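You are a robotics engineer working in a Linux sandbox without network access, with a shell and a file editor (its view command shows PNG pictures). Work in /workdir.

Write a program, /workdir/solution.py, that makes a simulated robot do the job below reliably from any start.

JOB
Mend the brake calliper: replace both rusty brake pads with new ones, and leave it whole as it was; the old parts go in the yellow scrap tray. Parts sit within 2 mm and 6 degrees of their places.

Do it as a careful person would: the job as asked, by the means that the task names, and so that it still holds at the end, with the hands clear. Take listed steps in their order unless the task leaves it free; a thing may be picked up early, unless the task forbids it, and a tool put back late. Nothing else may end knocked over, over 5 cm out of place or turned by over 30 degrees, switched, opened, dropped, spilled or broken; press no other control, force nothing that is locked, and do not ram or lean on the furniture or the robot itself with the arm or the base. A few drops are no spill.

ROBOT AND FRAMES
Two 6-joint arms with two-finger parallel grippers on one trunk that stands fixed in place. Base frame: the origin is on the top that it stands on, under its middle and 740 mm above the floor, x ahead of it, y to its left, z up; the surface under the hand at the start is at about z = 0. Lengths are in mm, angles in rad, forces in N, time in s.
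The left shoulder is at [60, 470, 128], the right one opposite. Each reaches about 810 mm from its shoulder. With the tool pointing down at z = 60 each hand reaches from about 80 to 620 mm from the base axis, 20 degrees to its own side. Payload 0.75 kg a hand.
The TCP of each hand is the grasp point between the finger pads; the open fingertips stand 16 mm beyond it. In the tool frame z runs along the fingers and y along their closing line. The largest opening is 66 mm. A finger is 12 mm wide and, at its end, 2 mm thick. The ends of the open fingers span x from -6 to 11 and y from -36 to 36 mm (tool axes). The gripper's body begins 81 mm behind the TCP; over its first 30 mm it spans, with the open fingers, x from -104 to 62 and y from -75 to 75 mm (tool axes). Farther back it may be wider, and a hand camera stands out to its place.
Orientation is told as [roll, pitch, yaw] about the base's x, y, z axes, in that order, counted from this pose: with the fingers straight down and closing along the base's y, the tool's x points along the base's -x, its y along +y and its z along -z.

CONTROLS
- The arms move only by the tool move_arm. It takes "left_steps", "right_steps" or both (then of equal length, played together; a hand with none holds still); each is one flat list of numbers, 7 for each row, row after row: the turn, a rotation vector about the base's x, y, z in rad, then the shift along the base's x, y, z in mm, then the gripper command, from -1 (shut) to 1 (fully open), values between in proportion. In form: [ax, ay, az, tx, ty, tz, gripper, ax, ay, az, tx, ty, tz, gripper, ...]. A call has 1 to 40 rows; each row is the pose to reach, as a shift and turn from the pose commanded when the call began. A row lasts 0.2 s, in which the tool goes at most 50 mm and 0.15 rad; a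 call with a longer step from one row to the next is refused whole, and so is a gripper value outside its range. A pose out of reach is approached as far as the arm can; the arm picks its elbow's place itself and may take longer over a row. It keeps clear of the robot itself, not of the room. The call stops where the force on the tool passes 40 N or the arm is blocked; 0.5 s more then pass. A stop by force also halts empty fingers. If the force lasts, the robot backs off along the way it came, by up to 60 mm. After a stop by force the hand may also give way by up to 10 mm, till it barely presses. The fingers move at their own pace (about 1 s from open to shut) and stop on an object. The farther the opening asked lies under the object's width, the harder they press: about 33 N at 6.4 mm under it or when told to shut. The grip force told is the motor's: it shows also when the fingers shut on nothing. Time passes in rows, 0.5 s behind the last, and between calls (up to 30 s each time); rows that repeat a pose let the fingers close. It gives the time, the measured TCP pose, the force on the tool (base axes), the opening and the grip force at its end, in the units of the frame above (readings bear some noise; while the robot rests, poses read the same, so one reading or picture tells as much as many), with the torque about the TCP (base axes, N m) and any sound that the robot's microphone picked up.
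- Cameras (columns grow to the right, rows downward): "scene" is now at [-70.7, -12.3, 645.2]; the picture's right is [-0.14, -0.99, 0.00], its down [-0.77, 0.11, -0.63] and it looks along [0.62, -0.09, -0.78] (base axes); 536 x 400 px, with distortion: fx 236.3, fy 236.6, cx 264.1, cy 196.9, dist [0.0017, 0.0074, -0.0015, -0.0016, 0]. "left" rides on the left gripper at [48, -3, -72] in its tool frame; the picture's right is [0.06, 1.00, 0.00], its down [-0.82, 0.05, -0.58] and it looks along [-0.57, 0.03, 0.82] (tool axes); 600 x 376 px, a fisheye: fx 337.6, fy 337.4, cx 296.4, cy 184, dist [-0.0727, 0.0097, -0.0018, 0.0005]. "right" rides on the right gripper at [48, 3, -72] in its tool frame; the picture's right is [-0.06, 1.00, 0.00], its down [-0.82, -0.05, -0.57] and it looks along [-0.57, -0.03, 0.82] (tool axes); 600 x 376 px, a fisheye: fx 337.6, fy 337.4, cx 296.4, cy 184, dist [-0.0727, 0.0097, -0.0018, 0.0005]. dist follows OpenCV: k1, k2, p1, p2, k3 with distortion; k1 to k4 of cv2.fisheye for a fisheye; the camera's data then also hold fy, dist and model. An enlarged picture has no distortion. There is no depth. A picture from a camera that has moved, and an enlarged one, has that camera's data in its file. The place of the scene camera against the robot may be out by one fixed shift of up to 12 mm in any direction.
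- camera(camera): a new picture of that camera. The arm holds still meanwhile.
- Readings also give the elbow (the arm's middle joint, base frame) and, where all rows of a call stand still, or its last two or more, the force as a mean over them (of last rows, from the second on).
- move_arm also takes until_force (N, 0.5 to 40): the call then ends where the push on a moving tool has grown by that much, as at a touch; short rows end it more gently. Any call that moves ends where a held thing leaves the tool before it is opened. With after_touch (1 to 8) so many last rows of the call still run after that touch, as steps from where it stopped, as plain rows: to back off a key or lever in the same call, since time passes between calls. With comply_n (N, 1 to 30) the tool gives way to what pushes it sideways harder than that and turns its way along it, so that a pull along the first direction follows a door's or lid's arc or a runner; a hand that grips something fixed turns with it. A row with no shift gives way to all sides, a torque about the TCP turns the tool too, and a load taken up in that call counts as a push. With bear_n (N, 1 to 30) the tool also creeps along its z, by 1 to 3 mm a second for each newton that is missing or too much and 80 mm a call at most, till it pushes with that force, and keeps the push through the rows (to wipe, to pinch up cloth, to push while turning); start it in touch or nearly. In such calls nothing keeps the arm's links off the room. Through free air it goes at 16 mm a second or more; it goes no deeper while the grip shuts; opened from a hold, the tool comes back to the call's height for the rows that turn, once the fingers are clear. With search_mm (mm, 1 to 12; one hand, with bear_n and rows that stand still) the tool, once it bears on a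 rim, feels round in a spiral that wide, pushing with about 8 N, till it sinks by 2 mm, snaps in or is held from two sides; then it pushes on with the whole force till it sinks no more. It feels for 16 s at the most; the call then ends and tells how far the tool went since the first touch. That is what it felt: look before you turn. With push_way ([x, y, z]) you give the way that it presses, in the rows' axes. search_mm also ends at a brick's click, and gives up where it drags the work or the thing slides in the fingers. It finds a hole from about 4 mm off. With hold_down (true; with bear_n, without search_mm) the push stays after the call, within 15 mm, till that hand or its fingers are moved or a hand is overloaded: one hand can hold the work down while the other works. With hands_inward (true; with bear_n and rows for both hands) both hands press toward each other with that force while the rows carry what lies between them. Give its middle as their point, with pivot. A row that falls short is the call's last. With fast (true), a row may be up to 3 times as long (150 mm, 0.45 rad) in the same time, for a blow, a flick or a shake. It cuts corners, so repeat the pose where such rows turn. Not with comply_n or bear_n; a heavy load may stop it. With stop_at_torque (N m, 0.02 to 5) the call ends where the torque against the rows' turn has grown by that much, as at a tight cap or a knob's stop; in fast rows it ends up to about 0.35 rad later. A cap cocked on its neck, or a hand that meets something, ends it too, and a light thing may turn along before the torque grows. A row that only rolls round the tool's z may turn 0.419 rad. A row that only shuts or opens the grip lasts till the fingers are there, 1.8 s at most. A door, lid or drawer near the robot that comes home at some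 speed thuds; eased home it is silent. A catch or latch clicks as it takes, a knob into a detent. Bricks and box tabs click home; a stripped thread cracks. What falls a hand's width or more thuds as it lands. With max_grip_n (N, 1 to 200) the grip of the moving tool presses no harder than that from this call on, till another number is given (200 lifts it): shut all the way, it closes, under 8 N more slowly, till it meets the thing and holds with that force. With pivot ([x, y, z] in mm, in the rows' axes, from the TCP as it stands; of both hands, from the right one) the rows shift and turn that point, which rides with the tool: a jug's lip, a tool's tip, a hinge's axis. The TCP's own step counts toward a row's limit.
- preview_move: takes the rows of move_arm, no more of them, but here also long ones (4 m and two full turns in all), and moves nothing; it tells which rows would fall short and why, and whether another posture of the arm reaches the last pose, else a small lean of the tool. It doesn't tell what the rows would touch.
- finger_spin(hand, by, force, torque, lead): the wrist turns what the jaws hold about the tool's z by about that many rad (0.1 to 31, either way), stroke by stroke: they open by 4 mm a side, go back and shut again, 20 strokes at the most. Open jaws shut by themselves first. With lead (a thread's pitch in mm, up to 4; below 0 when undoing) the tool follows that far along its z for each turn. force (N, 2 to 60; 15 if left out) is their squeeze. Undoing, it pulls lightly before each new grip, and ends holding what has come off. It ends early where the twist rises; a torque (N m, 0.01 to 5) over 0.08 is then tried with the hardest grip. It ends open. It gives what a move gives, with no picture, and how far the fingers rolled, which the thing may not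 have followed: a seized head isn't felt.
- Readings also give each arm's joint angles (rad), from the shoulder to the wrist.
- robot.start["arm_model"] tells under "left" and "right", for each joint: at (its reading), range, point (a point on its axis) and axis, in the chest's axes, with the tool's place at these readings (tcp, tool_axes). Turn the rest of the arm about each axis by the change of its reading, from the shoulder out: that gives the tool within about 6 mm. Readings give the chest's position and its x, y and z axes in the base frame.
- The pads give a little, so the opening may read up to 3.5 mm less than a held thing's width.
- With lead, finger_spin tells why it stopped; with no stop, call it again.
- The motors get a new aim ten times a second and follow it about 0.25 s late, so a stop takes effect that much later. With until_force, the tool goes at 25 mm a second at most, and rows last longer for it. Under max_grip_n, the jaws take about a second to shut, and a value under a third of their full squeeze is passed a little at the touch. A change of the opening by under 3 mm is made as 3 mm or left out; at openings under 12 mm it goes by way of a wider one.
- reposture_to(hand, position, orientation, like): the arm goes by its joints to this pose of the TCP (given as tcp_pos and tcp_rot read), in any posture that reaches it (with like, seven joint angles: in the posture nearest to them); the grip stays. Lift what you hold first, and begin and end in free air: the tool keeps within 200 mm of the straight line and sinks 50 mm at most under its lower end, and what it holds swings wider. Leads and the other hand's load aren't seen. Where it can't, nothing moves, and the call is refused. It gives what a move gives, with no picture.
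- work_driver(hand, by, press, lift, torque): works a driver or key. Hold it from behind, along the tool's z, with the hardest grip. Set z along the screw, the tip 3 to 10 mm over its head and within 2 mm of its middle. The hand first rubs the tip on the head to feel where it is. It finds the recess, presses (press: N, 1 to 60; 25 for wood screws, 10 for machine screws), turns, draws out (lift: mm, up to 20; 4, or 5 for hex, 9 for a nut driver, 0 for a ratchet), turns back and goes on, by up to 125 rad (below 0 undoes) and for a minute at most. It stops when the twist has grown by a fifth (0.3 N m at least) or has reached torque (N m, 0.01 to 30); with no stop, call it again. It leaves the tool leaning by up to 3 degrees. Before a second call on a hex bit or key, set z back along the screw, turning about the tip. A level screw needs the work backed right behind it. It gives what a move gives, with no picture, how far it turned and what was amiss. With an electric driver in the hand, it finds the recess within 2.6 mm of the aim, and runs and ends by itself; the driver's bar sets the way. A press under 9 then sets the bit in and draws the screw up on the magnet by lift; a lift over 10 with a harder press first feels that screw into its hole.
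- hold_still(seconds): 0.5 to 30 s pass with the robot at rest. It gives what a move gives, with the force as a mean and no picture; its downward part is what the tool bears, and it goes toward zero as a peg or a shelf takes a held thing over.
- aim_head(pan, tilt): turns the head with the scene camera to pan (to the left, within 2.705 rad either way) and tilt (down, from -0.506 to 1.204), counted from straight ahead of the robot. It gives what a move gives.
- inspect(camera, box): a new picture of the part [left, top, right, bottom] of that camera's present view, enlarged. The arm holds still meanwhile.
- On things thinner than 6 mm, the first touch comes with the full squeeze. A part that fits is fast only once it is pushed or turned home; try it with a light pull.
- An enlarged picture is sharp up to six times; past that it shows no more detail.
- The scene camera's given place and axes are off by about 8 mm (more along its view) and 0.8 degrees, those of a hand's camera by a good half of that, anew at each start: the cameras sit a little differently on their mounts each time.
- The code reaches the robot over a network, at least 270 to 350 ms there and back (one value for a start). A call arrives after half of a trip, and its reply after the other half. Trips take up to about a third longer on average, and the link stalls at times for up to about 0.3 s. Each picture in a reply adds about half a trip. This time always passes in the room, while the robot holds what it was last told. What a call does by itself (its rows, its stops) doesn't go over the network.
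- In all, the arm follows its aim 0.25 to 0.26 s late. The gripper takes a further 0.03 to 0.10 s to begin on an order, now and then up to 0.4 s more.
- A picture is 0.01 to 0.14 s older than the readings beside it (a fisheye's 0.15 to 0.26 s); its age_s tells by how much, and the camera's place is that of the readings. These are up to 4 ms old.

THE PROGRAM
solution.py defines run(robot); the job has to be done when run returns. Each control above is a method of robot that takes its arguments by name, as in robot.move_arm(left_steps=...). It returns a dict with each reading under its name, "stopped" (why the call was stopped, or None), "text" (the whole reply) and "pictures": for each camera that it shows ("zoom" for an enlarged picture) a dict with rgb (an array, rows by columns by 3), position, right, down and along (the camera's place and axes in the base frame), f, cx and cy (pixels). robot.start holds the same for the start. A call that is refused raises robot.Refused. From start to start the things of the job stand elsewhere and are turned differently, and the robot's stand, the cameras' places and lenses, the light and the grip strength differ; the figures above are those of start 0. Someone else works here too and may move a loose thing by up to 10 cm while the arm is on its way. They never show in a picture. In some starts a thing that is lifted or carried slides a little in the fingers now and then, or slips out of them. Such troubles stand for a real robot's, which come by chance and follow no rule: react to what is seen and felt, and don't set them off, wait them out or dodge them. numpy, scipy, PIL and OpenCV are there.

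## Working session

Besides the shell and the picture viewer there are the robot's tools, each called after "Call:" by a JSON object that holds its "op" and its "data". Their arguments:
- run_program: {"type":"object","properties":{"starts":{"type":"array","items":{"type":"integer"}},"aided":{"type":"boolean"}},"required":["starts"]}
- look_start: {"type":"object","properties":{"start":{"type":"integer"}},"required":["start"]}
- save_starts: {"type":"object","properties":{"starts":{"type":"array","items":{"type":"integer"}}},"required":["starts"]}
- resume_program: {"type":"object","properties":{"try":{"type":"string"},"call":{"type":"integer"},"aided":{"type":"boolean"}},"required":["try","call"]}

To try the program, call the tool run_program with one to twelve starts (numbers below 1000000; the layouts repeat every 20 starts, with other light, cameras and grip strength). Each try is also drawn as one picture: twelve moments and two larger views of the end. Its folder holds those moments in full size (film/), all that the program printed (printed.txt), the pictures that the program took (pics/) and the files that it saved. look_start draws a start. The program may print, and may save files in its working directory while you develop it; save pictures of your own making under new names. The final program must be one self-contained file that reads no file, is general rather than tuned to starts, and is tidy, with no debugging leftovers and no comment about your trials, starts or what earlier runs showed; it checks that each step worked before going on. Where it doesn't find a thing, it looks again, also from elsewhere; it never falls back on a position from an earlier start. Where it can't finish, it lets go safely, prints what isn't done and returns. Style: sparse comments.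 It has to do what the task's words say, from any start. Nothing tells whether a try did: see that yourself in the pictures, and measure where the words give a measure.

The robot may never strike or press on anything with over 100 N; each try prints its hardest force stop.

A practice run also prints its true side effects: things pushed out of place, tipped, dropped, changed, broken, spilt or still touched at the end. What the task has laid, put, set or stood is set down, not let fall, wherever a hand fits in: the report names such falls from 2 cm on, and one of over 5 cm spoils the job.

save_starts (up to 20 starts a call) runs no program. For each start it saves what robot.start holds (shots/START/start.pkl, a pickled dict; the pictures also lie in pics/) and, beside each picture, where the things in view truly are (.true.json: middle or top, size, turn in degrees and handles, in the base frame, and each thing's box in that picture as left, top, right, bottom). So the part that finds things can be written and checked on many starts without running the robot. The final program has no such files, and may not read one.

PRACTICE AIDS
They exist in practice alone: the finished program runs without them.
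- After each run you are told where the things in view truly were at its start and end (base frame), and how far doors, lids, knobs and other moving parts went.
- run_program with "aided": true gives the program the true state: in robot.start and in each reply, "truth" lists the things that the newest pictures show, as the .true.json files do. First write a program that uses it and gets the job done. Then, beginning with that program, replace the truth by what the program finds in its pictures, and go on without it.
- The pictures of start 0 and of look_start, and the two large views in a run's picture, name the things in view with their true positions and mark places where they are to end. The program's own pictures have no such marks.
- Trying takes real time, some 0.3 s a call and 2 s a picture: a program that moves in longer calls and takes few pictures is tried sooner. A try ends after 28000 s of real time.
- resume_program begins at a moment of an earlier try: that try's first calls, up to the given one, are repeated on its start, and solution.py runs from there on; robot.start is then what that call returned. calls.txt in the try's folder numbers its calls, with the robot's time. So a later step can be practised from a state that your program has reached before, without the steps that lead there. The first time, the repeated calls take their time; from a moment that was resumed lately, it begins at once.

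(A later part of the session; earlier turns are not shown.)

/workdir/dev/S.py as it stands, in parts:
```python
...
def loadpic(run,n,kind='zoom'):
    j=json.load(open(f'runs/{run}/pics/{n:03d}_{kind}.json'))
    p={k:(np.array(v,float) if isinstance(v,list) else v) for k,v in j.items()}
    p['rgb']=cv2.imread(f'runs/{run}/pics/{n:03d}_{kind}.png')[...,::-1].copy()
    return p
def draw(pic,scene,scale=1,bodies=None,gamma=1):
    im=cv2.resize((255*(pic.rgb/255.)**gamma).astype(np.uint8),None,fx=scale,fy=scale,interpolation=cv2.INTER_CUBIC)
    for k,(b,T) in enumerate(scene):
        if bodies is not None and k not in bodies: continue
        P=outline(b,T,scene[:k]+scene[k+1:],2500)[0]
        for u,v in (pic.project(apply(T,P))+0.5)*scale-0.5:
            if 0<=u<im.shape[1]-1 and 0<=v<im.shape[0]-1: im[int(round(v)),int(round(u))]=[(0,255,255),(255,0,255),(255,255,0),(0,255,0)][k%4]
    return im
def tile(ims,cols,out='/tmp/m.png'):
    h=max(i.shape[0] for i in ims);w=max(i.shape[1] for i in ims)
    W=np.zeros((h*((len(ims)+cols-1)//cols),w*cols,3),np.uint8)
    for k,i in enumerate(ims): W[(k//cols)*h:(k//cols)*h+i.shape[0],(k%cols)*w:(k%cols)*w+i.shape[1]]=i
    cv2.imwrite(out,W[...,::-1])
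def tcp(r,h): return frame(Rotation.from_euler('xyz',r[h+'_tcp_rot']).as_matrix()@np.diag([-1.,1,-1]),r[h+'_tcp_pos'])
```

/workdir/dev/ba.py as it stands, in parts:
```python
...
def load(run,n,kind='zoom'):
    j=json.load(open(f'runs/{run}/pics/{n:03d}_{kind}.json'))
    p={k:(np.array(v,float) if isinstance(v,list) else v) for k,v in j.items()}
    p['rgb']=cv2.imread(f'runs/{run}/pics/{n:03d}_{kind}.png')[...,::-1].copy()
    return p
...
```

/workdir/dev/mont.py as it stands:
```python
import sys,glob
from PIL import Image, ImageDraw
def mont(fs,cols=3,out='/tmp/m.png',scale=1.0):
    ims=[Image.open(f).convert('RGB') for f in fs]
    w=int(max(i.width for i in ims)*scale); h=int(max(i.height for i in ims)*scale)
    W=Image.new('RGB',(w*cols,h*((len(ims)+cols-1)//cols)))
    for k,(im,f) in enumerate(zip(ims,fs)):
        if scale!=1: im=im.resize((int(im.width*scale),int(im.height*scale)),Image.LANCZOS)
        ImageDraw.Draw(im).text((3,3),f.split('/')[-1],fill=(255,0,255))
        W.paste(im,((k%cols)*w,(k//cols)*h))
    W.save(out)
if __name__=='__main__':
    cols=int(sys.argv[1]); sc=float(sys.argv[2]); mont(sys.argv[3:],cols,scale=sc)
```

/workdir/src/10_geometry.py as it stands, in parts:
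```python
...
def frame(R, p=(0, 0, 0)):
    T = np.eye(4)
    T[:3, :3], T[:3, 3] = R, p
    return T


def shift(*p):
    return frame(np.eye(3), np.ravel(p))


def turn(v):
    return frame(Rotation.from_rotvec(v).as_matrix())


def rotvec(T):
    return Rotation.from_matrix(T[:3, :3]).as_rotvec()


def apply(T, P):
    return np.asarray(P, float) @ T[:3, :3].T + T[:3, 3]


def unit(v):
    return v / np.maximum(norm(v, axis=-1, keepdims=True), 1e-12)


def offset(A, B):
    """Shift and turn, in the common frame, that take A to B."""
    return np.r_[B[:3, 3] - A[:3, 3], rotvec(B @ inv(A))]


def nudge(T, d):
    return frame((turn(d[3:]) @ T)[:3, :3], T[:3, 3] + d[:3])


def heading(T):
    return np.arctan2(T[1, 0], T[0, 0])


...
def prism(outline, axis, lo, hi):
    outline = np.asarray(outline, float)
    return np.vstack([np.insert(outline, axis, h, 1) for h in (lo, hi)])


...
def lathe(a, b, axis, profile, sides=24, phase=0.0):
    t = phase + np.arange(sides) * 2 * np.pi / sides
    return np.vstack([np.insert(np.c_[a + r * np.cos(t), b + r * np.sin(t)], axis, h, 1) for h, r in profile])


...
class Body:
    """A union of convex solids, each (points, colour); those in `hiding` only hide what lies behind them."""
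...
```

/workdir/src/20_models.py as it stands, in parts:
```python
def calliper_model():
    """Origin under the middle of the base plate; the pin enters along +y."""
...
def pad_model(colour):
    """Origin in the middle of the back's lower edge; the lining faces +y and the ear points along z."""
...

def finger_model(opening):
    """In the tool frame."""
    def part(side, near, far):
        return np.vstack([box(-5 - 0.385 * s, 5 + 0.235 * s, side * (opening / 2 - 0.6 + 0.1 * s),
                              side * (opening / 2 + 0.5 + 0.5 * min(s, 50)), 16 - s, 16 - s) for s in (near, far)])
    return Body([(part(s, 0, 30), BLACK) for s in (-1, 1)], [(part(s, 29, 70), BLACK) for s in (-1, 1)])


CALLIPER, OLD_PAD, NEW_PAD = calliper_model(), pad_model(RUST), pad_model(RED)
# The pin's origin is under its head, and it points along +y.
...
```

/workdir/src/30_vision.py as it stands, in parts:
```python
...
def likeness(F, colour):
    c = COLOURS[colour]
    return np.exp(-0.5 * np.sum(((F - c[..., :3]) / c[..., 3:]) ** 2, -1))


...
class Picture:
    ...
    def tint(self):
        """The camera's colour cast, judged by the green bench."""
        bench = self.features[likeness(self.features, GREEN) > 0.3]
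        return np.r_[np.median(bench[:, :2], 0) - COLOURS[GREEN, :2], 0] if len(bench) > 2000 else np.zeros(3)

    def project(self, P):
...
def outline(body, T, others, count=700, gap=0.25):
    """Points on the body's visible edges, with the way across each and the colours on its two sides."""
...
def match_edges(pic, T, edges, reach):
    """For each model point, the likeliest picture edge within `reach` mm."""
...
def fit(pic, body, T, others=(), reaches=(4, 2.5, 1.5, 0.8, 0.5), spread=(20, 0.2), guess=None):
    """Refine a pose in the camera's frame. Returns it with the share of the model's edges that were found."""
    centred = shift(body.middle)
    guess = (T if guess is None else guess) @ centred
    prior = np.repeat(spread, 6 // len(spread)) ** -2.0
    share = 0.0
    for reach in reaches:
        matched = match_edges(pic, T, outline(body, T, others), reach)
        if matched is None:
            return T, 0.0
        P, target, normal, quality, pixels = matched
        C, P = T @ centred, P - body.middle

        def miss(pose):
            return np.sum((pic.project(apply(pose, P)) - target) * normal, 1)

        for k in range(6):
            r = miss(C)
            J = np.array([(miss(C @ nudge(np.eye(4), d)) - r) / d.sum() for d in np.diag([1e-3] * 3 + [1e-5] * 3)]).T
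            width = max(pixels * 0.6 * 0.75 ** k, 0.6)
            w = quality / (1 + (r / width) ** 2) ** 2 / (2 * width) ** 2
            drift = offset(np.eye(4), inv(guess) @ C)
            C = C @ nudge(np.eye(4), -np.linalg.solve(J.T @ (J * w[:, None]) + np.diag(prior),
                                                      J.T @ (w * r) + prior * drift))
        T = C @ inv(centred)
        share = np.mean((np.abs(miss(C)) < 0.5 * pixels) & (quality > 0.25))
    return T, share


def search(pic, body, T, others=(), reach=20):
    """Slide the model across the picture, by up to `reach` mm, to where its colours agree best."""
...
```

View /tmp/m.png

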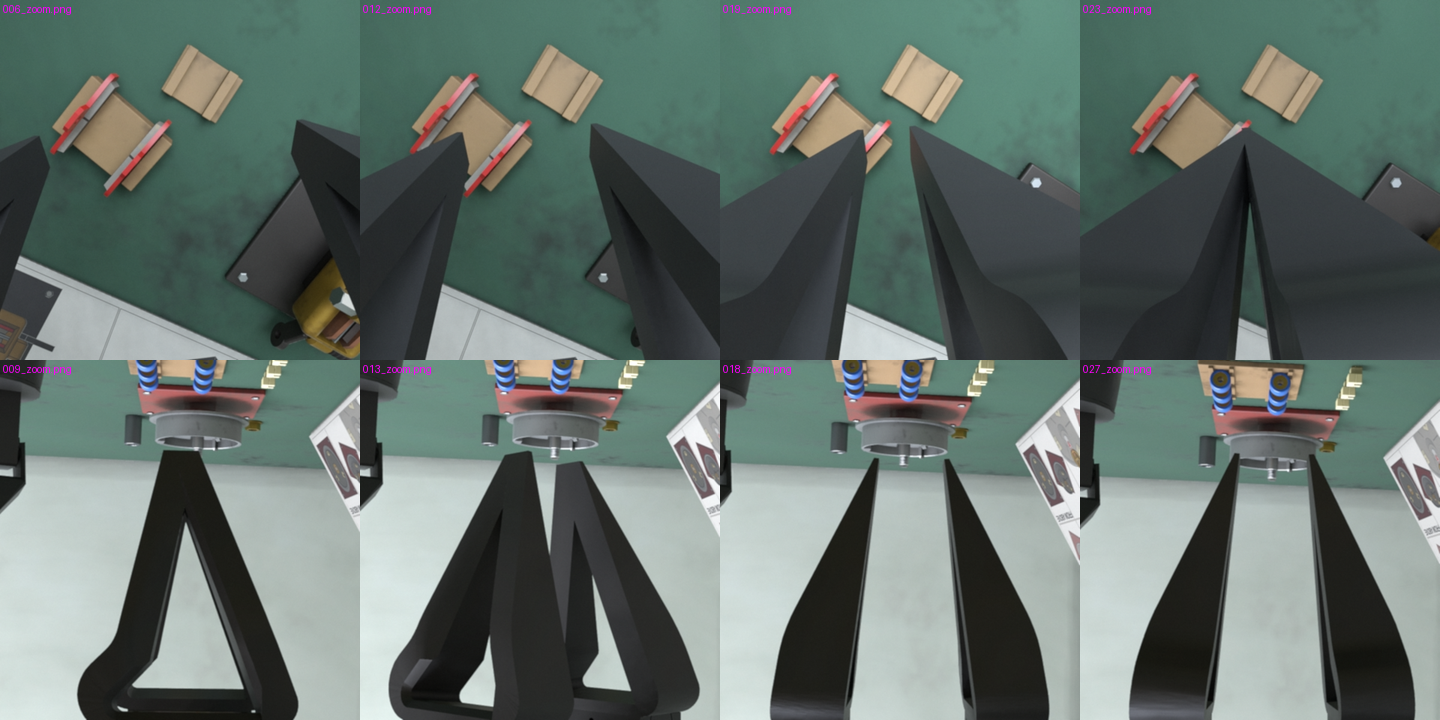

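```bash
cd /workdir && cat > dev/t_finger3.py <<'E'
from S import *
from scipy.optimize import least_squares
# params: x half-width at tip, slopes, inner offset, inner slope, thickness, outer slope, tip slant
names='w sm sp in0 ins th outs slant'.split()
p0=np.array([5,0.385,0.235,-0.6,0.1,1.1,0.5,0.])
def verts(p,opening,side,L=30):
    w,sm,sp,i0,ins,th,outs,sl=p
    V=[]
    for s in (0,L):
        for x in (-w-sm*s,w+sp*s):
            for y in (opening/2+i0+ins*s,opening/2+i0+th+outs*s):
                V.append((x,side*y,16-s+(sl*x if s==0 else 0)))
    return np.array(V)
def model(p,o): return Body([(verts(p,o,s),BLACK) for s in (-1,1)],[(verts(p,o,s,70)*[1,1,1]+[0,0,0] if 0 else np.vstack([verts(p,o,s,29)[4:],verts(p,o,s,60)[4:]]),BLACK) for s in (-1,1)])
views=[];poses=[]
L=pickle.load(open(f'runs/005_start0/log.pkl','rb'))
for h,ids in (('right',(4,7,10,13,16)),('left',(23,26,29,32,35))):
    for i in ids:
        tag,r,last=L[i]; p=Picture(r['pictures']['zoom']); o=last[h+'_grip_width']
        T0=inv(p.pose)@tcp(last,h)
        if i==ids[0]:
            FB=model(p0,o);T,sc=search(p,FB,T0,reach=12); T=frame(T0[:3,:3],T[:3,3]+ (T[:3,:3]-T0[:3,:3])@FB.middle)
            T,sh=fit(p,FB,T,reaches=(8,6,4,2.5,1.5),spread=(8,0.005),guess=T0); poses.append([T,T0,0.008])
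        views.append((p,o,len(poses)-1))
L=pickle.load(open(f'runs/006_start0/log.pkl','rb'))
for i in (6,10,14,22):
    tag,r,last=L[i]; p=Picture(r['pictures']['zoom']); o=last['right_grip_width']; T0=inv(p.pose)@tcp(last,'right')
    FB=model(p0,o);T,sc=search(p,FB,T0,reach=25)
    T,sh=fit(p,FB,T,reaches=(8,6,4,2.5,1.5),spread=(8,0.03)); poses.append([T,T0,0.05]); views.append((p,o,len(poses)-1))
x=np.r_[p0,np.zeros(6*len(poses))]
def pose(x,k): return poses[k][0]@nudge(np.eye(4),x[8+6*k:14+6*k])
for it,reach in enumerate((1.5,1,0.7,0.5,0.5)):
    obs=[]
    for p,o,k in views:
        B=model(x[:8],o);T=pose(x,k);e=outline(B,T,[])
        keep=(e[3][:,0]!=e[3][:,1]); e=[a[keep] for a in e]
        P,tg,n,ql,px=match_edges(p,T,e,reach)
        g=ql>0.25; P,tg,n=P[g],tg[g],n[g]
        V=np.vstack([verts(x[:8],o,s) for s in (-1,1)])
        pairs=np.array([(a,b) for a in range(16) for b in range(a) if a//8==b//8])
        A,Bv=V[pairs[:,0]],V[pairs[:,1]]
        t=np.clip(np.einsum('pek,ek->pe',P[:,None]-A,Bv-A)/np.sum((Bv-A)**2,1),0,1)
        d=norm(A+t[...,None]*(Bv-A)-P[:,None],axis=2); j=d.argmin(1)
        obs.append((pairs[j],t[np.arange(len(P)),j],tg,n))
    def res(x):
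        out=[]
        for (p,o,k),(pr,t,tg,n) in zip(views,obs):
            V=np.vstack([verts(x[:8],o,s) for s in (-1,1)]);P=V[pr[:,0]]*(1-t[:,None])+V[pr[:,1]]*t[:,None]
            out.append(np.sum((p.project(apply(pose(x,k),P))-tg)*n,1))
        for k,(T,T0,sr) in enumerate(poses): out.append(5*rotvec(inv(T0)@pose(x,k))/sr)
        out.append((x[:8]-p0)/np.array([1,.1,.1,1,.1,1,.1,.1]))
        return np.concatenate(out)
    r=least_squares(res,x,loss='soft_l1',x_scale='jac',max_nfev=20);x=r.x
    print(dict(zip(names,x[:8].round(3))),np.median(np.abs(r.fun)),len(r.fun))
for k,(T,T0,sr) in enumerate(poses): d=offset(np.eye(4),inv(T0)@pose(x,k));print(d[:3],np.degrees(d[3:]))
ims=[]
for v in (2,4,10,12):
    p,o,k=views[v];T=pose(x,k);im=draw(p,[(model(x[:8],o),T)],2,gamma=0.6);u,w=(p.project(apply(T,[0,0,8]))*2).astype(int)
    ims.append(im[max(w-150,0):w+150,max(u-300,0):u+300])
tile(ims,2)
E
python3 dev/t_finger3.py
```

```text
{'w': np.float64(4.888), 'sm': np.float64(0.437), 'sp': np.float64(0.141), 'in0': np.float64(-0.181), 'ins': np.float64(0.11), 'th': np.float64(1.845), 'outs': np.float64(0.451), 'slant': np.float64(-0.041)} 0.23956909902931273 3554
{'w': np.float64(4.937), 'sm': np.float64(0.377), 'sp': np.float64(0.194), 'in0': np.float64(-0.153), 'ins': np.float64(0.104), 'th': np.float64(1.64), 'outs': np.float64(0.45), 'slant': np.float64(0.004)} 0.20854199564486375 3531
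{'w': np.float64(4.928), 'sm': np.float64(0.365), 'sp': np.float64(0.2), 'in0': np.float64(-0.14), 'ins': np.float64(0.102), 'th': np.float64(1.634), 'outs': np.float64(0.448), 'slant': np.float64(0.008)} 0.18057419312296946 3417
{'w': np.float64(4.917), 'sm': np.float64(0.365), 'sp': np.float64(0.201), 'in0': np.float64(-0.138), 'ins': np.float64(0.102), 'th': np.float64(1.694), 'outs': np.float64(0.445), 'slant': np.float64(0.003)} 0.18070630378447394 3449
{'w': np.float64(4.917), 'sm': np.float64(0.366), 'sp': np.float64(0.203), 'in0': np.float64(-0.139), 'ins': np.float64(0.102), 'th': np.float64(1.697), 'outs': np.float64(0.443), 'slant': np.float64(0.004)} 0.19185426540828918 3520
[ 2.93 -1.52 -9.51] [ 0.25  0.07 -0.43]
[ 3.81 -3.51 -6.09] [0.4  0.01 0.07]
[ 1.54 -1.02 -7.8 ] [ 2.88  2.3  -0.23]
[ 8.91 -8.75 -5.97] [ 1.3   4.53 -1.97]
[ -1.27  -2.3  -10.14] [-1.76  4.5  -0.32]
[ 10.25   2.23 -10.55] [ 1.78 -3.83 -1.94]
```

View /tmp/m.png

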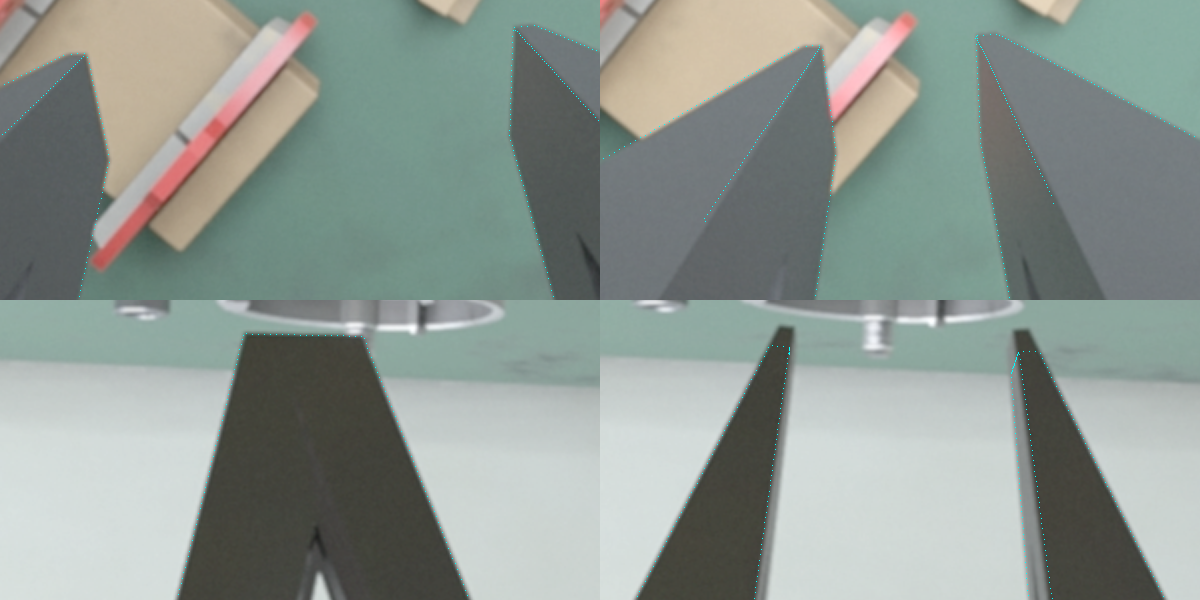

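```bash
cd /workdir && python3 - <<'E'
import re
s=open('src/20_models.py').read()
a=s.index('def finger_model'); b=s.index('CALLIPER, OLD_PAD')
s=s[:a]+'''def finger_model(opening):
    """Tool axes, with the origin midway between the fingertips."""
    def part(side, near, far):
        return np.vstack([box(-4.92 - 0.366 * s, 4.92 + 0.2 * s, side * (opening / 2 - 0.14 + 0.102 * s),
                              side * (opening / 2 + 1.56 + 0.443 * min(s, 55)), -s, -s) for s in (near, far)])
    return Body([(part(s, 0, 30), BLACK) for s in (-1, 1)], [(part(s, 29, 70), BLACK) for s in (-1, 1)])


'''+s[b:]
open('src/20_models.py','w').write(s)
E
cat > dev/pcal.py <<'E'
from S import *
from scipy.optimize import least_squares
def pcal(fn,p0,sig,views,reaches=(3,2,1.2,0.7,0.5),hiding=()):
    """views: [pic,T,others]"""
    names=list(p0); n=len(names); x=np.r_[[p0[k] for k in names],np.zeros(6*len(views))]; x0=x.copy()
    P_=lambda x:dict(zip(names,x[:n]))
    pose=lambda x,k:views[k][1]@nudge(np.eye(4),x[n+6*k:n+6*k+6])
    for reach in reaches:
        S=fn(P_(x)); B=Body(S,hiding); V=np.vstack([p for p,_ in S]); E=B.edges
        pairs=np.c_[norm(E[:,None,:3]-V,axis=2).argmin(1),norm(E[:,None,3:6]-V,axis=2).argmin(1)]
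        A,Bv=V[pairs[:,0]],V[pairs[:,1]];obs=[]
        for k,(p,_,oth) in enumerate(views):
            T=pose(x,k);P,tg,nn,ql,px=match_edges(p,T,outline(B,T,oth),reach); g=ql>0.15; P,tg,nn=P[g],tg[g],nn[g]
            t=np.clip(np.einsum('pek,ek->pe',P[:,None]-A,Bv-A)/np.sum((Bv-A)**2,1),0,1)
            j=norm(A+t[...,None]*(Bv-A)-P[:,None],axis=2).argmin(1); obs.append((pairs[j],t[np.arange(len(P)),j],tg,nn))
        def res(x):
            V=np.vstack([p for p,_ in fn(P_(x))]);out=[]
            for k,(pr,t,tg,nn) in enumerate(obs):
                out.append(np.sum((views[k][0].project(apply(pose(x,k),V[pr[:,0]]*(1-t[:,None])+V[pr[:,1]]*t[:,None]))-tg)*nn,1))
            return np.concatenate(out+[(x[:n]-x0[:n])/sig,x[n:]/np.tile([10,10,10,.1,.1,.1],len(views))])
        r=least_squares(res,x,loss='cauchy',f_scale=max(reach,0.7),x_scale='jac',max_nfev=15);x=r.x
    print({k:round(float(v),2) for k,v in P_(x).items()},np.median(np.abs(r.fun)).round(2),len(r.fun))
    return P_(x),[pose(x,k) for k in range(len(views))]
E
cat > dev/t_rest.py <<'E'
from pcal import *
def fn(p): return [(box(-20,20,-26,26,0,p['b']),WOOD),(box(-20,20,p['l0'],p['l1'],p['b']-0.01,p['lh']),WOOD),(box(-20,20,p['h0'],p['h1'],p['b']-.01,p['hh']),WOOD)]
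p0=dict(b=5,l0=-24,l1=-16,lh=10,h0=13,h1=21,hh=14)
B=Body(fn(p0));W=shift(175,-256,0);views=[]
for n in (97,102,107):
    p=Picture(loadpic('004_start0',n));T=inv(p.pose)@W
    T,sc=search(p,B,T,reach=25);T,sh=fit(p,B,T,reaches=(8,6,4,3,2),spread=(15,0.04));print(sc,sh);views.append([p,T,[]])
P,Ts=pcal(fn,p0,3,views)
for v,T in zip(views,Ts): d=offset(W,v[0].pose@T);print(d[:3],np.degrees(d[3:]))
tile([draw(v[0],[(Body(fn(P)),T)]) for v,T in zip(views,Ts)],3)
E
python3 dev/t_rest.py
```

```text
0.5291625665664673 0.9959016393442623
0.5079913573622703 0.9904761904761905
0.4789303286075592 0.4622467771639042
{'b': 0.0, 'l0': -26.0, 'l1': -223.19, 'lh': 0.02, 'h0': 12.0, 'h1': 20.0, 'hh': 5.45} 0.31 949
[-1.3  20.22 11.63] [-8.48 -1.99 -0.84]
[ 3.43 10.94 11.34] [-1.65 -2.46 -1.46]
[-7.31  6.43  0.76] [10.38 -5.05  1.57]
```

View /tmp/m.png

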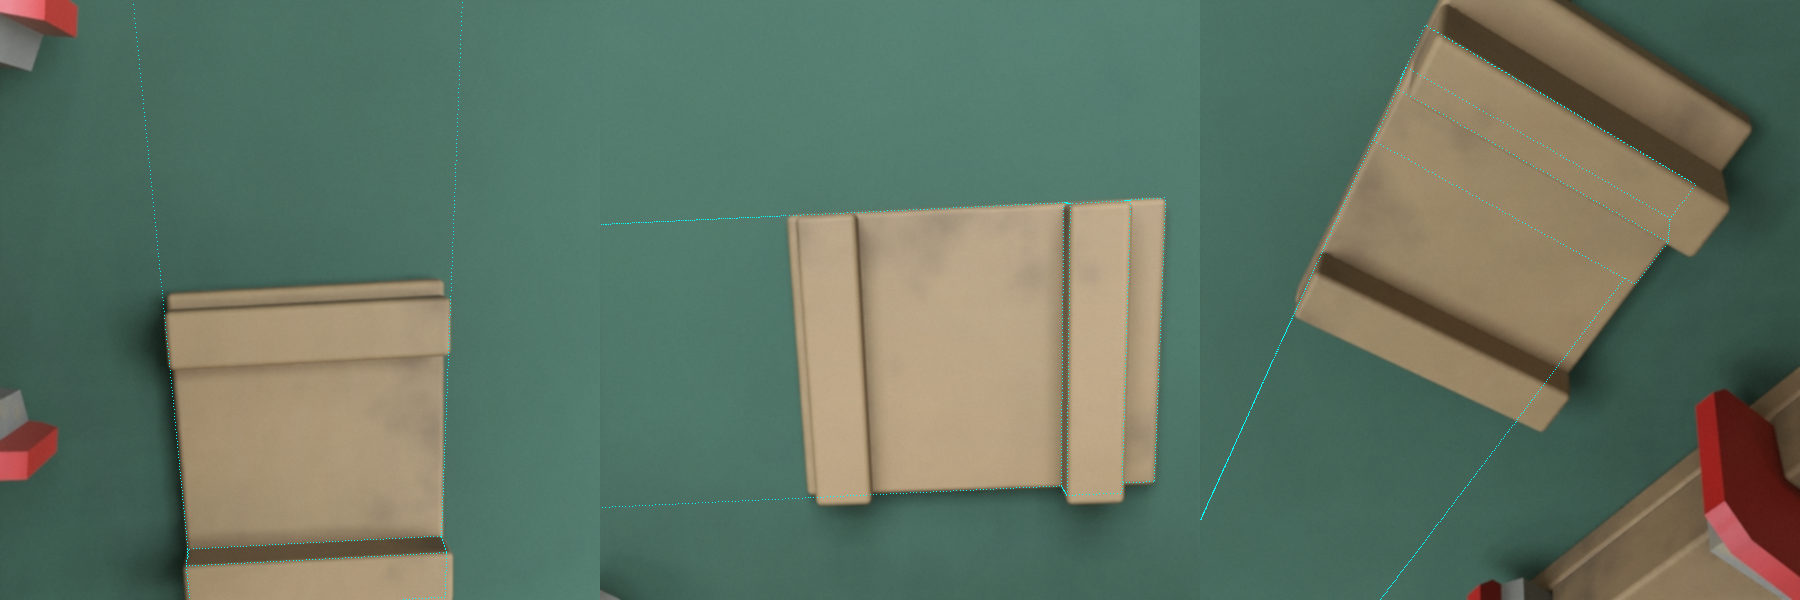

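```bash
cd /workdir && cat > dev/t_rest.py <<'E'
from pcal import *
def fn(p): return [(box(-20,20,-26,26,0,p['b']),WOOD),(box(-20,20,p['l0'],p['l1'],0.1,p['lh']),WOOD),(box(-20,20,p['h0'],p['h1'],0.1,14),WOOD)]
W=shift(175,-256,0)
pics=[Picture(loadpic('004_start0',n)) for n in (97,102,107)]
def pts(v):
    b,l0,l1,lh,h0,h1=v;hh=14
    return [[((20,-26,b),(168,294)),((-20,-26,b),(442,280)),((20,l0,lh),(167,311)),((-20,l0,lh),(449,296)),((-20,l1,lh),(449,354)),((20,l1,lh),(171,368)),((20,h0,b),(188,549)),((-20,h0,b),(441,537)),((20,h0,hh),(186,565)),((-20,h0,hh),(452,553))],
    [((-20,-26,b),(190,216)),((-20,26,b),(565,199)),((20,26,b),(555,481)),((20,-26,b),(208,492)),((-20,l0,lh),(197,216)),((-20,l1,lh),(253,214)),((20,l1,lh),(271,502)),((20,l0,lh),(217,503)),((-20,h0,hh),(468,204)),((-20,h1,hh),(531,202)),((20,h1,hh),(523,501)),((20,h0,hh),(467,503))],
    [((-20,l0,lh),(95,315)),((20,l0,lh),(341,431)),((20,l1,lh),(368,393)),((-20,l1,lh),(116,271)),((-20,l1,b),(123,253)),((20,l1,b),(368,371)),((-20,h1,hh),(240,33)),((20,h1,hh),(528,210)),((20,h0,hh),(491,256)),((-20,h1,b),(246,3)),((20,h1,b),(522,170)),((20,26,b),(551,128))]]
def res(x):
    o=[]
    for k,(p,L) in enumerate(zip(pics,pts(x[:6]))):
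        T=inv(p.pose)@nudge(W,x[6+6*k:12+6*k]); o.append((p.project(apply(T,[a for a,b in L]))-[b for a,b in L]).ravel())
    return np.concatenate(o)
r=least_squares(res,np.r_[5,-24,-16,10,12,20,np.zeros(18)],x_scale='jac');print(r.x[:6],r.fun.std(),r.x[6:].reshape(3,6))
views=[[p,inv(p.pose)@nudge(W,r.x[6+6*k:12+6*k]),[]] for k,p in enumerate(pics)]
P,Ts=pcal(fn,dict(zip('b l0 l1 lh h0 h1'.split(),r.x[:5].tolist()+[r.x[5]])),0.3,views,reaches=(0.7,0.5))
E
python3 dev/t_rest.py; python3 - <<'E'
import cv2,numpy as np,json
ims=[]
for s in (0,5,9,12):
    im=cv2.imread(f'/workdir/shots/{s}/pics/000_scene.png'); t=json.load(open(f'/workdir/shots/{s}/pics/000_scene.true.json'))
    t=t if isinstance(t,list) else list(t.values())[0]
    for o in t:
        if o['name']=='scrap tray': print(o)
E
ls shots/0 shots/0/pics; python3 dev/mont.py 2 0.7 runs/004_start0/pics/{044,049}_zoom.png runs/004_start0/pics/109_zoom.png runs/004_start0/pics/078_zoom.png
```

```text
[  4.53 -24.17 -16.32   9.89  12.26  20.02] 1.0539344935074955 [[-1.13 19.98  5.03  0.07 -0.05 -0.01]
 [ 3.87 11.06  5.45  0.04 -0.05 -0.02]
 [-8.15 16.93  5.    0.04 -0.01 -0.01]]
{'b': 3.98, 'l0': -23.9, 'l1': -16.2, 'lh': 9.17, 'h0': 12.03, 'h1': 19.67} 0.28 2299
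shots/0:
pics
start.pkl

shots/0/pics:
000_left.json
000_left.png
000_left.true.json
000_right.json
000_right.png
000_right.true.json
000_scene.json
000_scene.png
000_scene.true.jsonTraceback (most recent call last):
  File "<stdin>", line 6, in <module>
TypeError: 'float' object is not iterable
```

View /tmp/m.png

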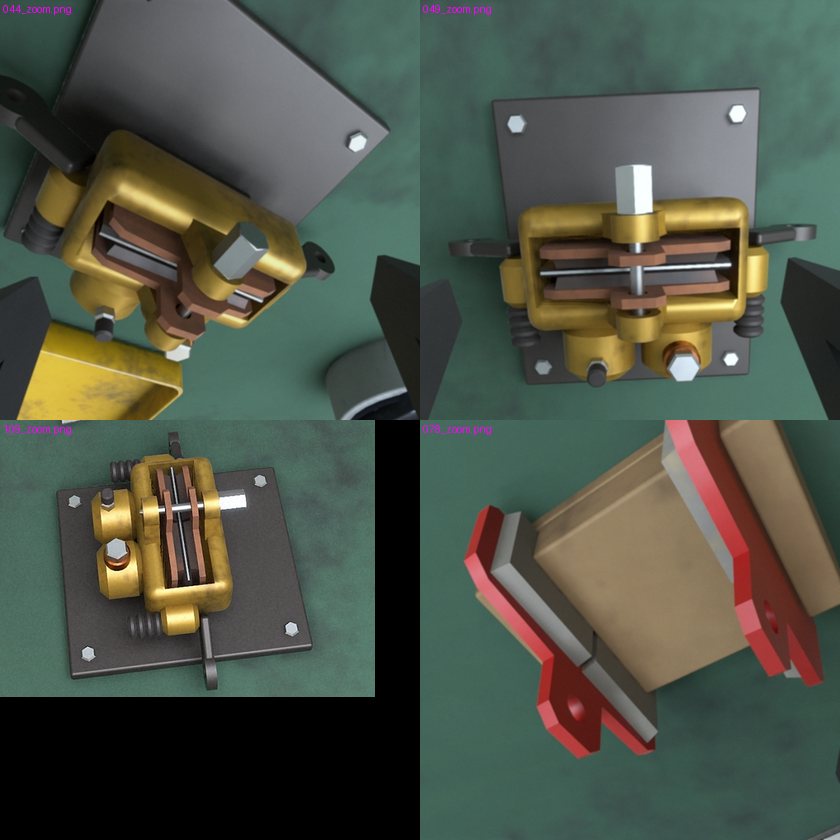

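```bash
cd /workdir && cat > dev/t_lay.py <<'E'
from S import *
for i in range(20):
    s=pickle.load(open(f'shots/{i}/start.pkl','rb'))
    T={}
    for c in ('scene','left','right'):
        j=json.load(open(f'shots/{i}/pics/000_{c}.true.json'))
        L=[v for v in j.values() if isinstance(v,list)][0]
        for o in L: T.setdefault(o['name'],{})[tuple(o.get('centre',o.get('top',[])))]=o
    f=lambda n:[(list(map(int,k)),o.get('yaw',o.get('turn'))) for k,o in T.get(n,{}).items()]
    print(i,f('pad pin'),f('pad stand'),f('pin rest'),f('scrap tray'),f('leaflet'),np.round(s['left_tcp_pos']),np.round(s['right_tcp_pos']))
print(T['leaflet'],T.keys()); m=s['arm_model']['right'];print(m)
E
python3 dev/t_lay.py
```

```text
0 [([245, -77, 81], -90.0)] [([245, -296, 10], -99.0)] [([175, -256, 7], -90.0)] [([225, 150, 14], -90.0)] [([478, -204, 133], -85.0)] [288.  16. 246.] [ 307. -364.  339.]
1 [([295, -27, 81], -90.0)] [([356, -195, 10], -88.0)] [([225, -206, 7], -90.0)] [([275, 200, 14], -90.0)] [([548, -106, 133], -85.0)] [337. 106. 246.] [ 341. -242.  248.]
2 [([295, 23, 81], -90.0)] [([324, -185, 10], -72.0)] [([225, -156, 7], -90.0)] [([275, 250, 14], -90.0)] [([555, -116, 133], -85.0)] [329. 128. 246.] [ 307. -173.  248.]
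3 [([145, -77, 81], -90.0)] [([188, -253, 10], -114.0)] [] [] [([371, -180, 133], -90.0)] [300. 469. 317.] [ 289. -423.  322.]
4 [([245, 23, 81], -90.0)] [([282, -184, 10], -127.0)] [([175, -156, 7], -90.0)] [([225, 250, 14], -90.0)] [([501, -139, 133], -82.0)] [326. 137. 246.] [ 330. -122.  246.]
5 [([195, -77, 81], -90.0)] [([240, -224, 10], -71.0)] [([125, -256, 7], -90.0)] [([175, 150, 14], -90.0)] [([414, -216, 133], -94.0)] [287.  11. 246.] [ 305. -287.  310.]
6 [([295, 23, 81], -90.0)] [([330, -151, 10], -111.0)] [([225, -156, 7], -90.0)] [([275, 250, 14], -90.0)] [([525, -85, 133], -91.0)] [318. 154. 247.] [ 333. -114.  246.]
7 [([295, -27, 81], -90.0)] [([332, -244, 10], -87.0)] [([225, -206, 7], -90.0)] [([275, 200, 14], -90.0)] [([533, -109, 133], -96.0)] [344.  80. 246.] [ 313. -165.  289.]
8 [([295, 23, 81], -90.0)] [([347, -139, 10], -54.0)] [([225, -156, 7], -90.0)] [([275, 250, 14], -90.0)] [([558, -65, 133], -92.0)] [322. 146. 247.] [ 318. -153.  280.]
9 [([245, 73, 81], -90.0)] [([291, -97, 10], -89.0)] [([175, -106, 7], -90.0)] [([225, 300, 14], -90.0)] [([467, -115, 133], -84.0)] [285. 210. 280.] [346. -65. 246.]
10 [([195, -77, 81], -90.0)] [([197, -298, 10], -97.0)] [([125, -256, 7], -90.0)] [] [([428, -147, 133], -87.0)] [396. 469. 307.] [ 262. -390.  314.]
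11 [([345, 23, 81], -90.0)] [([371, -214, 10], -82.0)] [([275, -156, 7], -90.0)] [([325, 250, 14], -90.0)] [([568, -98, 133], -89.0)] [319. 153. 247.] [ 321. -147.  276.]
12 [([345, -77, 81], -90.0)] [([366, -314, 10], -99.0)] [([275, -256, 7], -90.0)] [([325, 150, 14], -90.0)] [([590, -93, 133], -84.0)] [287.  25. 246.] [ 271. -228.  308.]
13 [([245, -27, 81], -90.0)] [([296, -178, 10], -67.0)] [([175, -206, 7], -90.0)] [([225, 200, 14], -90.0)] [([501, -195, 133], -84.0)] [336. 109. 246.] [ 337. -248.  248.]
14 [([245, 73, 81], -90.0)] [([291, -71, 10], -78.0)] [([175, -106, 7], -90.0)] [([225, 300, 14], -90.0)] [([464, -40, 133], -95.0)] [290. 204. 305.] [345. -67. 245.]
15 [([245, 73, 81], -90.0)] [([324, -149, 10], -51.0)] [([175, -106, 7], -90.0)] [([225, 300, 14], -90.0)] [([506, -67, 133], -94.0)] [306. 180. 247.] [347. -58. 246.]
16 [([145, -77, 81], -90.0)] [([181, -299, 10], -58.0)] [([75, -256, 7], -90.0)] [] [] [300. 471. 319.] [ 258. -402.  325.]
17 [([295, 23, 81], -90.0)] [([319, -218, 10], -66.0)] [([225, -156, 7], -90.0)] [([275, 250, 14], -90.0)] [([549, -134, 133], -95.0)] [328. 132. 276.] [ 308. -173.  299.]
18 [([195, -77, 81], -90.0)] [([258, -207, 10], -90.0)] [([125, -256, 7], -90.0)] [([175, 150, 14], -90.0)] [([466, -258, 133], -90.0)] [288.  16. 246.] [ 308. -333.  274.]
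19 [([295, 23, 81], -90.0)] [([321, -179, 10], -95.0)] [([225, -156, 7], -90.0)] [([275, 250, 14], -90.0)] [([548, -138, 133], -81.0)] [314. 162. 247.] [ 330. -120.  247.]
{(548.0, -138.0, 133.0): {'name': 'leaflet', 'centre': [548.0, -138.0, 133.0], 'size': [420.0, 193.0, 265.0], 'yaw': -81.0, 'tilt': 0, 'foot_top_z': [0.0, 265.0], 'box': [100, 134, 564, 435]}} dict_keys(['new brake pad', 'pad pin', 'rusty brake pad', 'yellow scrap tray', 'pad stand', 'scrap tray', 'leaflet', 'pin rest', 'slide guide'])
{'at': [0.91228, 0.32009, 0.0, 1.07565, 0.00175, 1.76941, 0.90181], 'range': [[-3.05433, 3.05433], [-1.81514, 1.22173], [0.0, 0.0], [0.03491, 3.10669], [-3.05433, 3.05433], [-1.8326, 2.19911], [-3.05433, 3.05433]], 'point': [[60.0, -470.0, -48.0], [60.0, -470.0, 0.0], [60.0, -470.0, 0.0], [152.4, -350.6, 266.1], [272.9, -194.9, 300.9], [333.2, -117.0, 318.3], [331.5, -118.8, 213.6]], 'axis': [[0.0, 0.0, 1.0], [-0.7909, 0.612, 0.0], [0.0, 0.0, 0.0], [-0.7909, 0.612, 0.0], [0.6026, 0.7788, 0.1741], [-0.7911, 0.6117, 0.0017], [-0.0157, -0.0176, -0.9997]], 'slides': [False, False, False, False, False, False, False], 'tcp': [330.1, -120.5, 118.6], 'tool_axes': [[-0.9998, -0.0098, 0.0151], [-0.01, 0.9998, -0.0174], [-0.0149, -0.0176, -0.9997]]}
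```

```bash
cd /workdir && python3 - <<'E'
s=open('src/20_models.py').read()
a=s.index('CALLIPER, OLD_PAD')
s=s[:a]+'''def tray_model():
    def wall(axis, side, half, across):
        profile = [(half - 7, 0), (half - 4, 0), (half, 28), (half - 3, 28)]
        return prism(np.multiply(profile, [side, 1]), axis, -across, across)
    return Body([(box(-60, 60, -80, 80, 0, 4), YELLOW)] + [(wall(1, s, 65, 80), YELLOW) for s in (-1, 1)]
                + [(wall(0, s, 85, 60), YELLOW) for s in (-1, 1)])


CALLIPER, TRAY, OLD_PAD, NEW_PAD = calliper_model(), tray_model(), pad_model(RUST), pad_model(RED)
# The pin's origin is under its head, and it points along +y.
PIN = Body([(lathe(0, 0, 1, [(-16, 6.95), (0, 6.95)], 6, np.pi / 2), STEEL),
            (lathe(0, 0, 1, [(0, 2.5), (43, 2.5), (47, 1)], 12), STEEL)])
STAND = Body([(box(-26, 26, -40, 40, 0, 6), WOOD)]
             + [(box(-26, 26, y0, y1, 6, 19.7), WOOD) for y0, y1 in ((-40, -30), (-20, 20), (30, 40))])
REST = Body([(box(-20, 20, -26, 26, 0, 4), WOOD), (box(-20, 20, -24, -16, 4, 9.5), WOOD),
             (box(-20, 20, 12, 20, 4, 14), WOOD)])

HALF_TURN = turn(Z * np.pi)
PIN_SEAT = shift(0, -22.5, 81)
PIN_ON_REST = shift(0, -12, 16.4)
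PAD_SEATS = [T @ shift(0, -10.6, 40) @ turn(X * -0.02) for T in (np.eye(4), HALF_TURN)]
STAND_SLOTS = [T @ shift(0, -29.25, 6.3) @ turn(X * -0.05) for T in (np.eye(4), HALF_TURN)]
'''
open('src/20_models.py','w').write(s)

s=open('src/30_vision.py').read()
s=s.replace('''    """Refine a pose in the camera's frame. Returns it with the share of the model's edges that were found."""''','''    """Refine a pose in the camera's frame. Also returns the share of edges found and the pose's covariance."""''')
s=s.replace('''    share = 0.0
    for reach in reaches:''','''    for reach in reaches:''').replace('''            return T, 0.0
        P, target''','''            return T, 0.0, np.diag(1 / prior)
        P, target''')
s=s.replace('''            C = C @ nudge(np.eye(4), -np.linalg.solve(J.T @ (J * w[:, None]) + np.diag(prior),
                                                      J.T @ (w * r) + prior * drift))''','''            covariance = inv(J.T @ (J * w[:, None]) + np.diag(prior))
            C = C @ nudge(np.eye(4), -covariance @ (J.T @ (w * r) + prior * drift))''')
s=s.replace('''    return T, share
''','''    return T, share, covariance
''')
open('src/30_vision.py','w').write(s)
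E
cat > src/40_arm.py <<'E'
# ---------------------------------------------------------------- arms

TIP = shift(3.5, 0, 16)
DOWN = frame(np.diag([-1.0, 1, -1]))
DEAD_BAND = np.array([4.5, 10, 6.5, 2, 3, 5.5]) / 1000


class Trouble(Exception):
    pass


def upright(lean=0.0):
    """Fingers down and closing along x, the hand leaning towards its camera on the -y side."""
    return turn(X * lean) @ turn(Z * np.pi / 2) @ DOWN


class Arm:
    """Poses are those of the fingertips, corrected by the joint offsets learnt from the pictures."""

    def __init__(self, robot, side):
        self.robot, self.side, start = robot, side, robot.start
        model = start['arm_model'][side]
        chest = frame(np.transpose(start['chest axes']), start['chest position'])
        self.joints = [k for k, axis in enumerate(model['axis']) if np.any(axis)]
        self.zero, self.limits, points, axes = (np.array(model[key], float)[self.joints]
                                                for key in ('at', 'range', 'point', 'axis'))
        self.points, self.axes = apply(chest, points), unit(axes @ chest[:3, :3].T)
        self.tool = chest @ frame(Rotation.from_matrix(np.transpose(model['tool_axes'])).as_matrix(), model['tcp'])
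        self.bias, self.lag, self.grip = np.zeros(6), np.zeros(6), 1.0
        self.read(start)
        self.lens = Picture(start['pictures'][side])
        self.tint = self.lens.tint()
        self.stated_mount = self.mount = inv(self.forward(self.q)[0]) @ self.lens.pose
        self.outward = 1 if side == 'left' else -1

    def forward(self, q):
        T, axes, points = np.eye(4), [], []
        for axis, point, R in zip(self.axes, self.points,
                                  Rotation.from_rotvec(self.axes * (q - self.zero)[:, None]).as_matrix()):
            axes.append(T[:3, :3] @ axis)
            points.append(apply(T, point))
            T = T @ frame(R, point - R @ point)
        T = T @ self.tool @ TIP
        return T, np.c_[np.cross(axes, T[:3, 3] - points), axes].T

    def solve(self, goal, q):
        for _ in range(60):
            T, J = self.forward(q)
            step = np.linalg.lstsq(J, offset(T, goal), rcond=None)[0]
            q = q + step * min(1, 0.3 / max(np.abs(step).max(), 1e-9))
            if np.abs(step).max() < 1e-6:
                return q
        return None

    def reaches(self, goal, margin=0.08):
        wrist = apply(goal, [0, 0, -216]) - self.points[1]
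        waist = np.arctan2(wrist[1], wrist[0])
        roll = (waist - heading(goal @ DOWN) + np.pi) % (2 * np.pi) - np.pi
        q = self.solve(goal, np.array([waist, 0.3, 1.2, 0, 1.6, roll]))
        return q is not None and q[2] > 0.4 and q[4] > 0.3 and np.all(
            (q > self.limits[:, 0] + margin) & (q < self.limits[:, 1] - margin))

    def read(self, reply):
        def value(name):
            return reply[f'{self.side}_{name}']
        tcp = frame(Rotation.from_euler('xyz', value('tcp_rot')).as_matrix(), value('tcp_pos')) @ DOWN
        rough = np.array(value('joint angles'))[self.joints]
        fine = self.solve(tcp @ TIP, rough)
        self.q = rough if fine is None else fine
        self.opening, self.force = value('grip_width'), np.array(value('wrist_force'))

    @property
    def pose(self):
        return self.forward(self.q + self.bias)[0]

    def send(self, poses, lags, touching):
        origin = self.forward(self.q + self.lag)[0] @ inv(TIP)
        rows = [np.r_[np.roll(offset(origin, self.forward(q + lag)[0] @ inv(TIP)), 3), self.grip]
                for q, lag in zip(poses, lags)]
        reply = self.robot.move_arm(**{self.side + '_steps': np.ravel(rows).tolist()})
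        self.read(reply)
        self.lag = np.zeros(6) if reply['stopped'] else lags[-1] + poses[-1] - self.q
        if not touching:
            self.lag = np.clip(self.lag, -DEAD_BAND, DEAD_BAND)
        return reply['stopped']

    def move(self, *goals, speed=30, touching=False, eager=1.0):
        """Straight lines through the goals. Each joint's command leads by its friction's dead band."""
        here, q, lag, poses, lags = self.pose, self.q, self.lag, [], []
        for goal in goals:
            d = offset(here, goal)
            count = int(max(norm(d[:3]) / speed, norm(d[3:]) / 0.09, np.abs(lag).max() / 0.04)) + 1
            for k in range(1, count + 1):
                ahead = self.solve(nudge(here, d * k / count), q + self.bias)
                if ahead is None:
                    raise Trouble(f'the {self.side} hand cannot reach {goal[:3, 3].round()}')
                step, q = ahead - self.bias - q, ahead - self.bias
                slack = np.clip(lag, -DEAD_BAND, DEAD_BAND)
                slack += (np.sign(step) * DEAD_BAND - slack) * eager * np.minimum(np.abs(step) / 0.002, 1)
                lag = lag + np.clip(slack - lag, -0.04, 0.04)
                poses.append(q)
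                lags.append(lag)
            here = goal
        for k in range(0, len(poses), 40):
            stopped = self.send(poses[k:k + 40], lags[k:k + 40], touching)
            if stopped:
                return stopped
        return None

    def settle(self, goal, within=0.8, point=(0, 0, 0), speed=30):
        """Move until `point` of the hand is within so many mm of where the goal puts it."""
        for attempt in range(12):
            error = norm(apply(goal, point) - apply(self.pose, point))
            if error < within * (1 + attempt / 12) and norm(offset(self.pose, goal)[3:]) < within / 50:
                return None
            stopped = self.move(goal, speed=speed, eager=max(1 - 0.2 * attempt, 0.4))
            if stopped:
                return stopped
        return None

    def open(self, width):
        self.grip = width / 33 - 1
        self.read(self.robot.move_arm(**{self.side + '_steps': ([0.0] * 6 + [self.grip]) * 2}))

    def camera(self, bias):
        return self.forward(self.q + bias)[0] @ self.mount

    def look(self, points):
        """An enlarged picture of the given places."""
        uv = self.lens.project(apply(inv(self.camera(self.bias)), points))
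        half = np.clip(np.ptp(uv, axis=0).max() / 2, 60, self.lens.size[1] / 2)
        middle = np.clip((uv.min(0) + uv.max(0)) / 2, half, self.lens.size - half)
        reply = self.robot.inspect(camera=self.side, box=[int(v) for v in (*(middle - half), *(middle + half))])
        pic = Picture(reply['pictures']['zoom'], self.tint)
        pic.aim = inv(self.forward(self.q)[0] @ self.stated_mount) @ pic.pose
        pic.pose = self.camera(self.bias) @ pic.aim
        return pic

    def calibrate(self):
        """Find the camera's true place on the hand from its view of the fingertips."""
        pic = self.look(apply(self.pose, box(-15, 15, -35, 35, -20, 10)))
        fingers, stated = finger_model(self.opening), inv(pic.pose) @ self.pose
        T = search(pic, fingers, stated, reach=14)[0]
        T = frame(stated[:3, :3], apply(T, fingers.middle) - stated[:3, :3] @ fingers.middle)
        T, share, _ = fit(pic, fingers, T, reaches=(8, 6, 4, 2.5, 1.5, 0.8, 0.5), spread=(10, 0.004), guess=stated)
        if share > 0.55:
            self.mount = inv(pic.aim @ T)
        return share > 0.55


E
cat > dev/t_find.py <<'E'
from S import *
ims=[]
for i in (0,3,9,12):
    s=pickle.load(open(f'shots/{i}/start.pkl','rb')); p=Picture(s['pictures']['scene']);p=Picture(s['pictures']['scene'],p.tint())
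    L=np.dstack([likeness(p.features,c) for c in (RED,WOOD,GOLD)]);L[...,:2]+=likeness(p.features,YELLOW)[...,None]
    ims+= [p.rgb[100:],(np.clip(np.sqrt(L),0,1)*255).astype(np.uint8)[100:]]
tile(ims,4)
E
python3 dev/t_find.py
```

```text
(no output)
```

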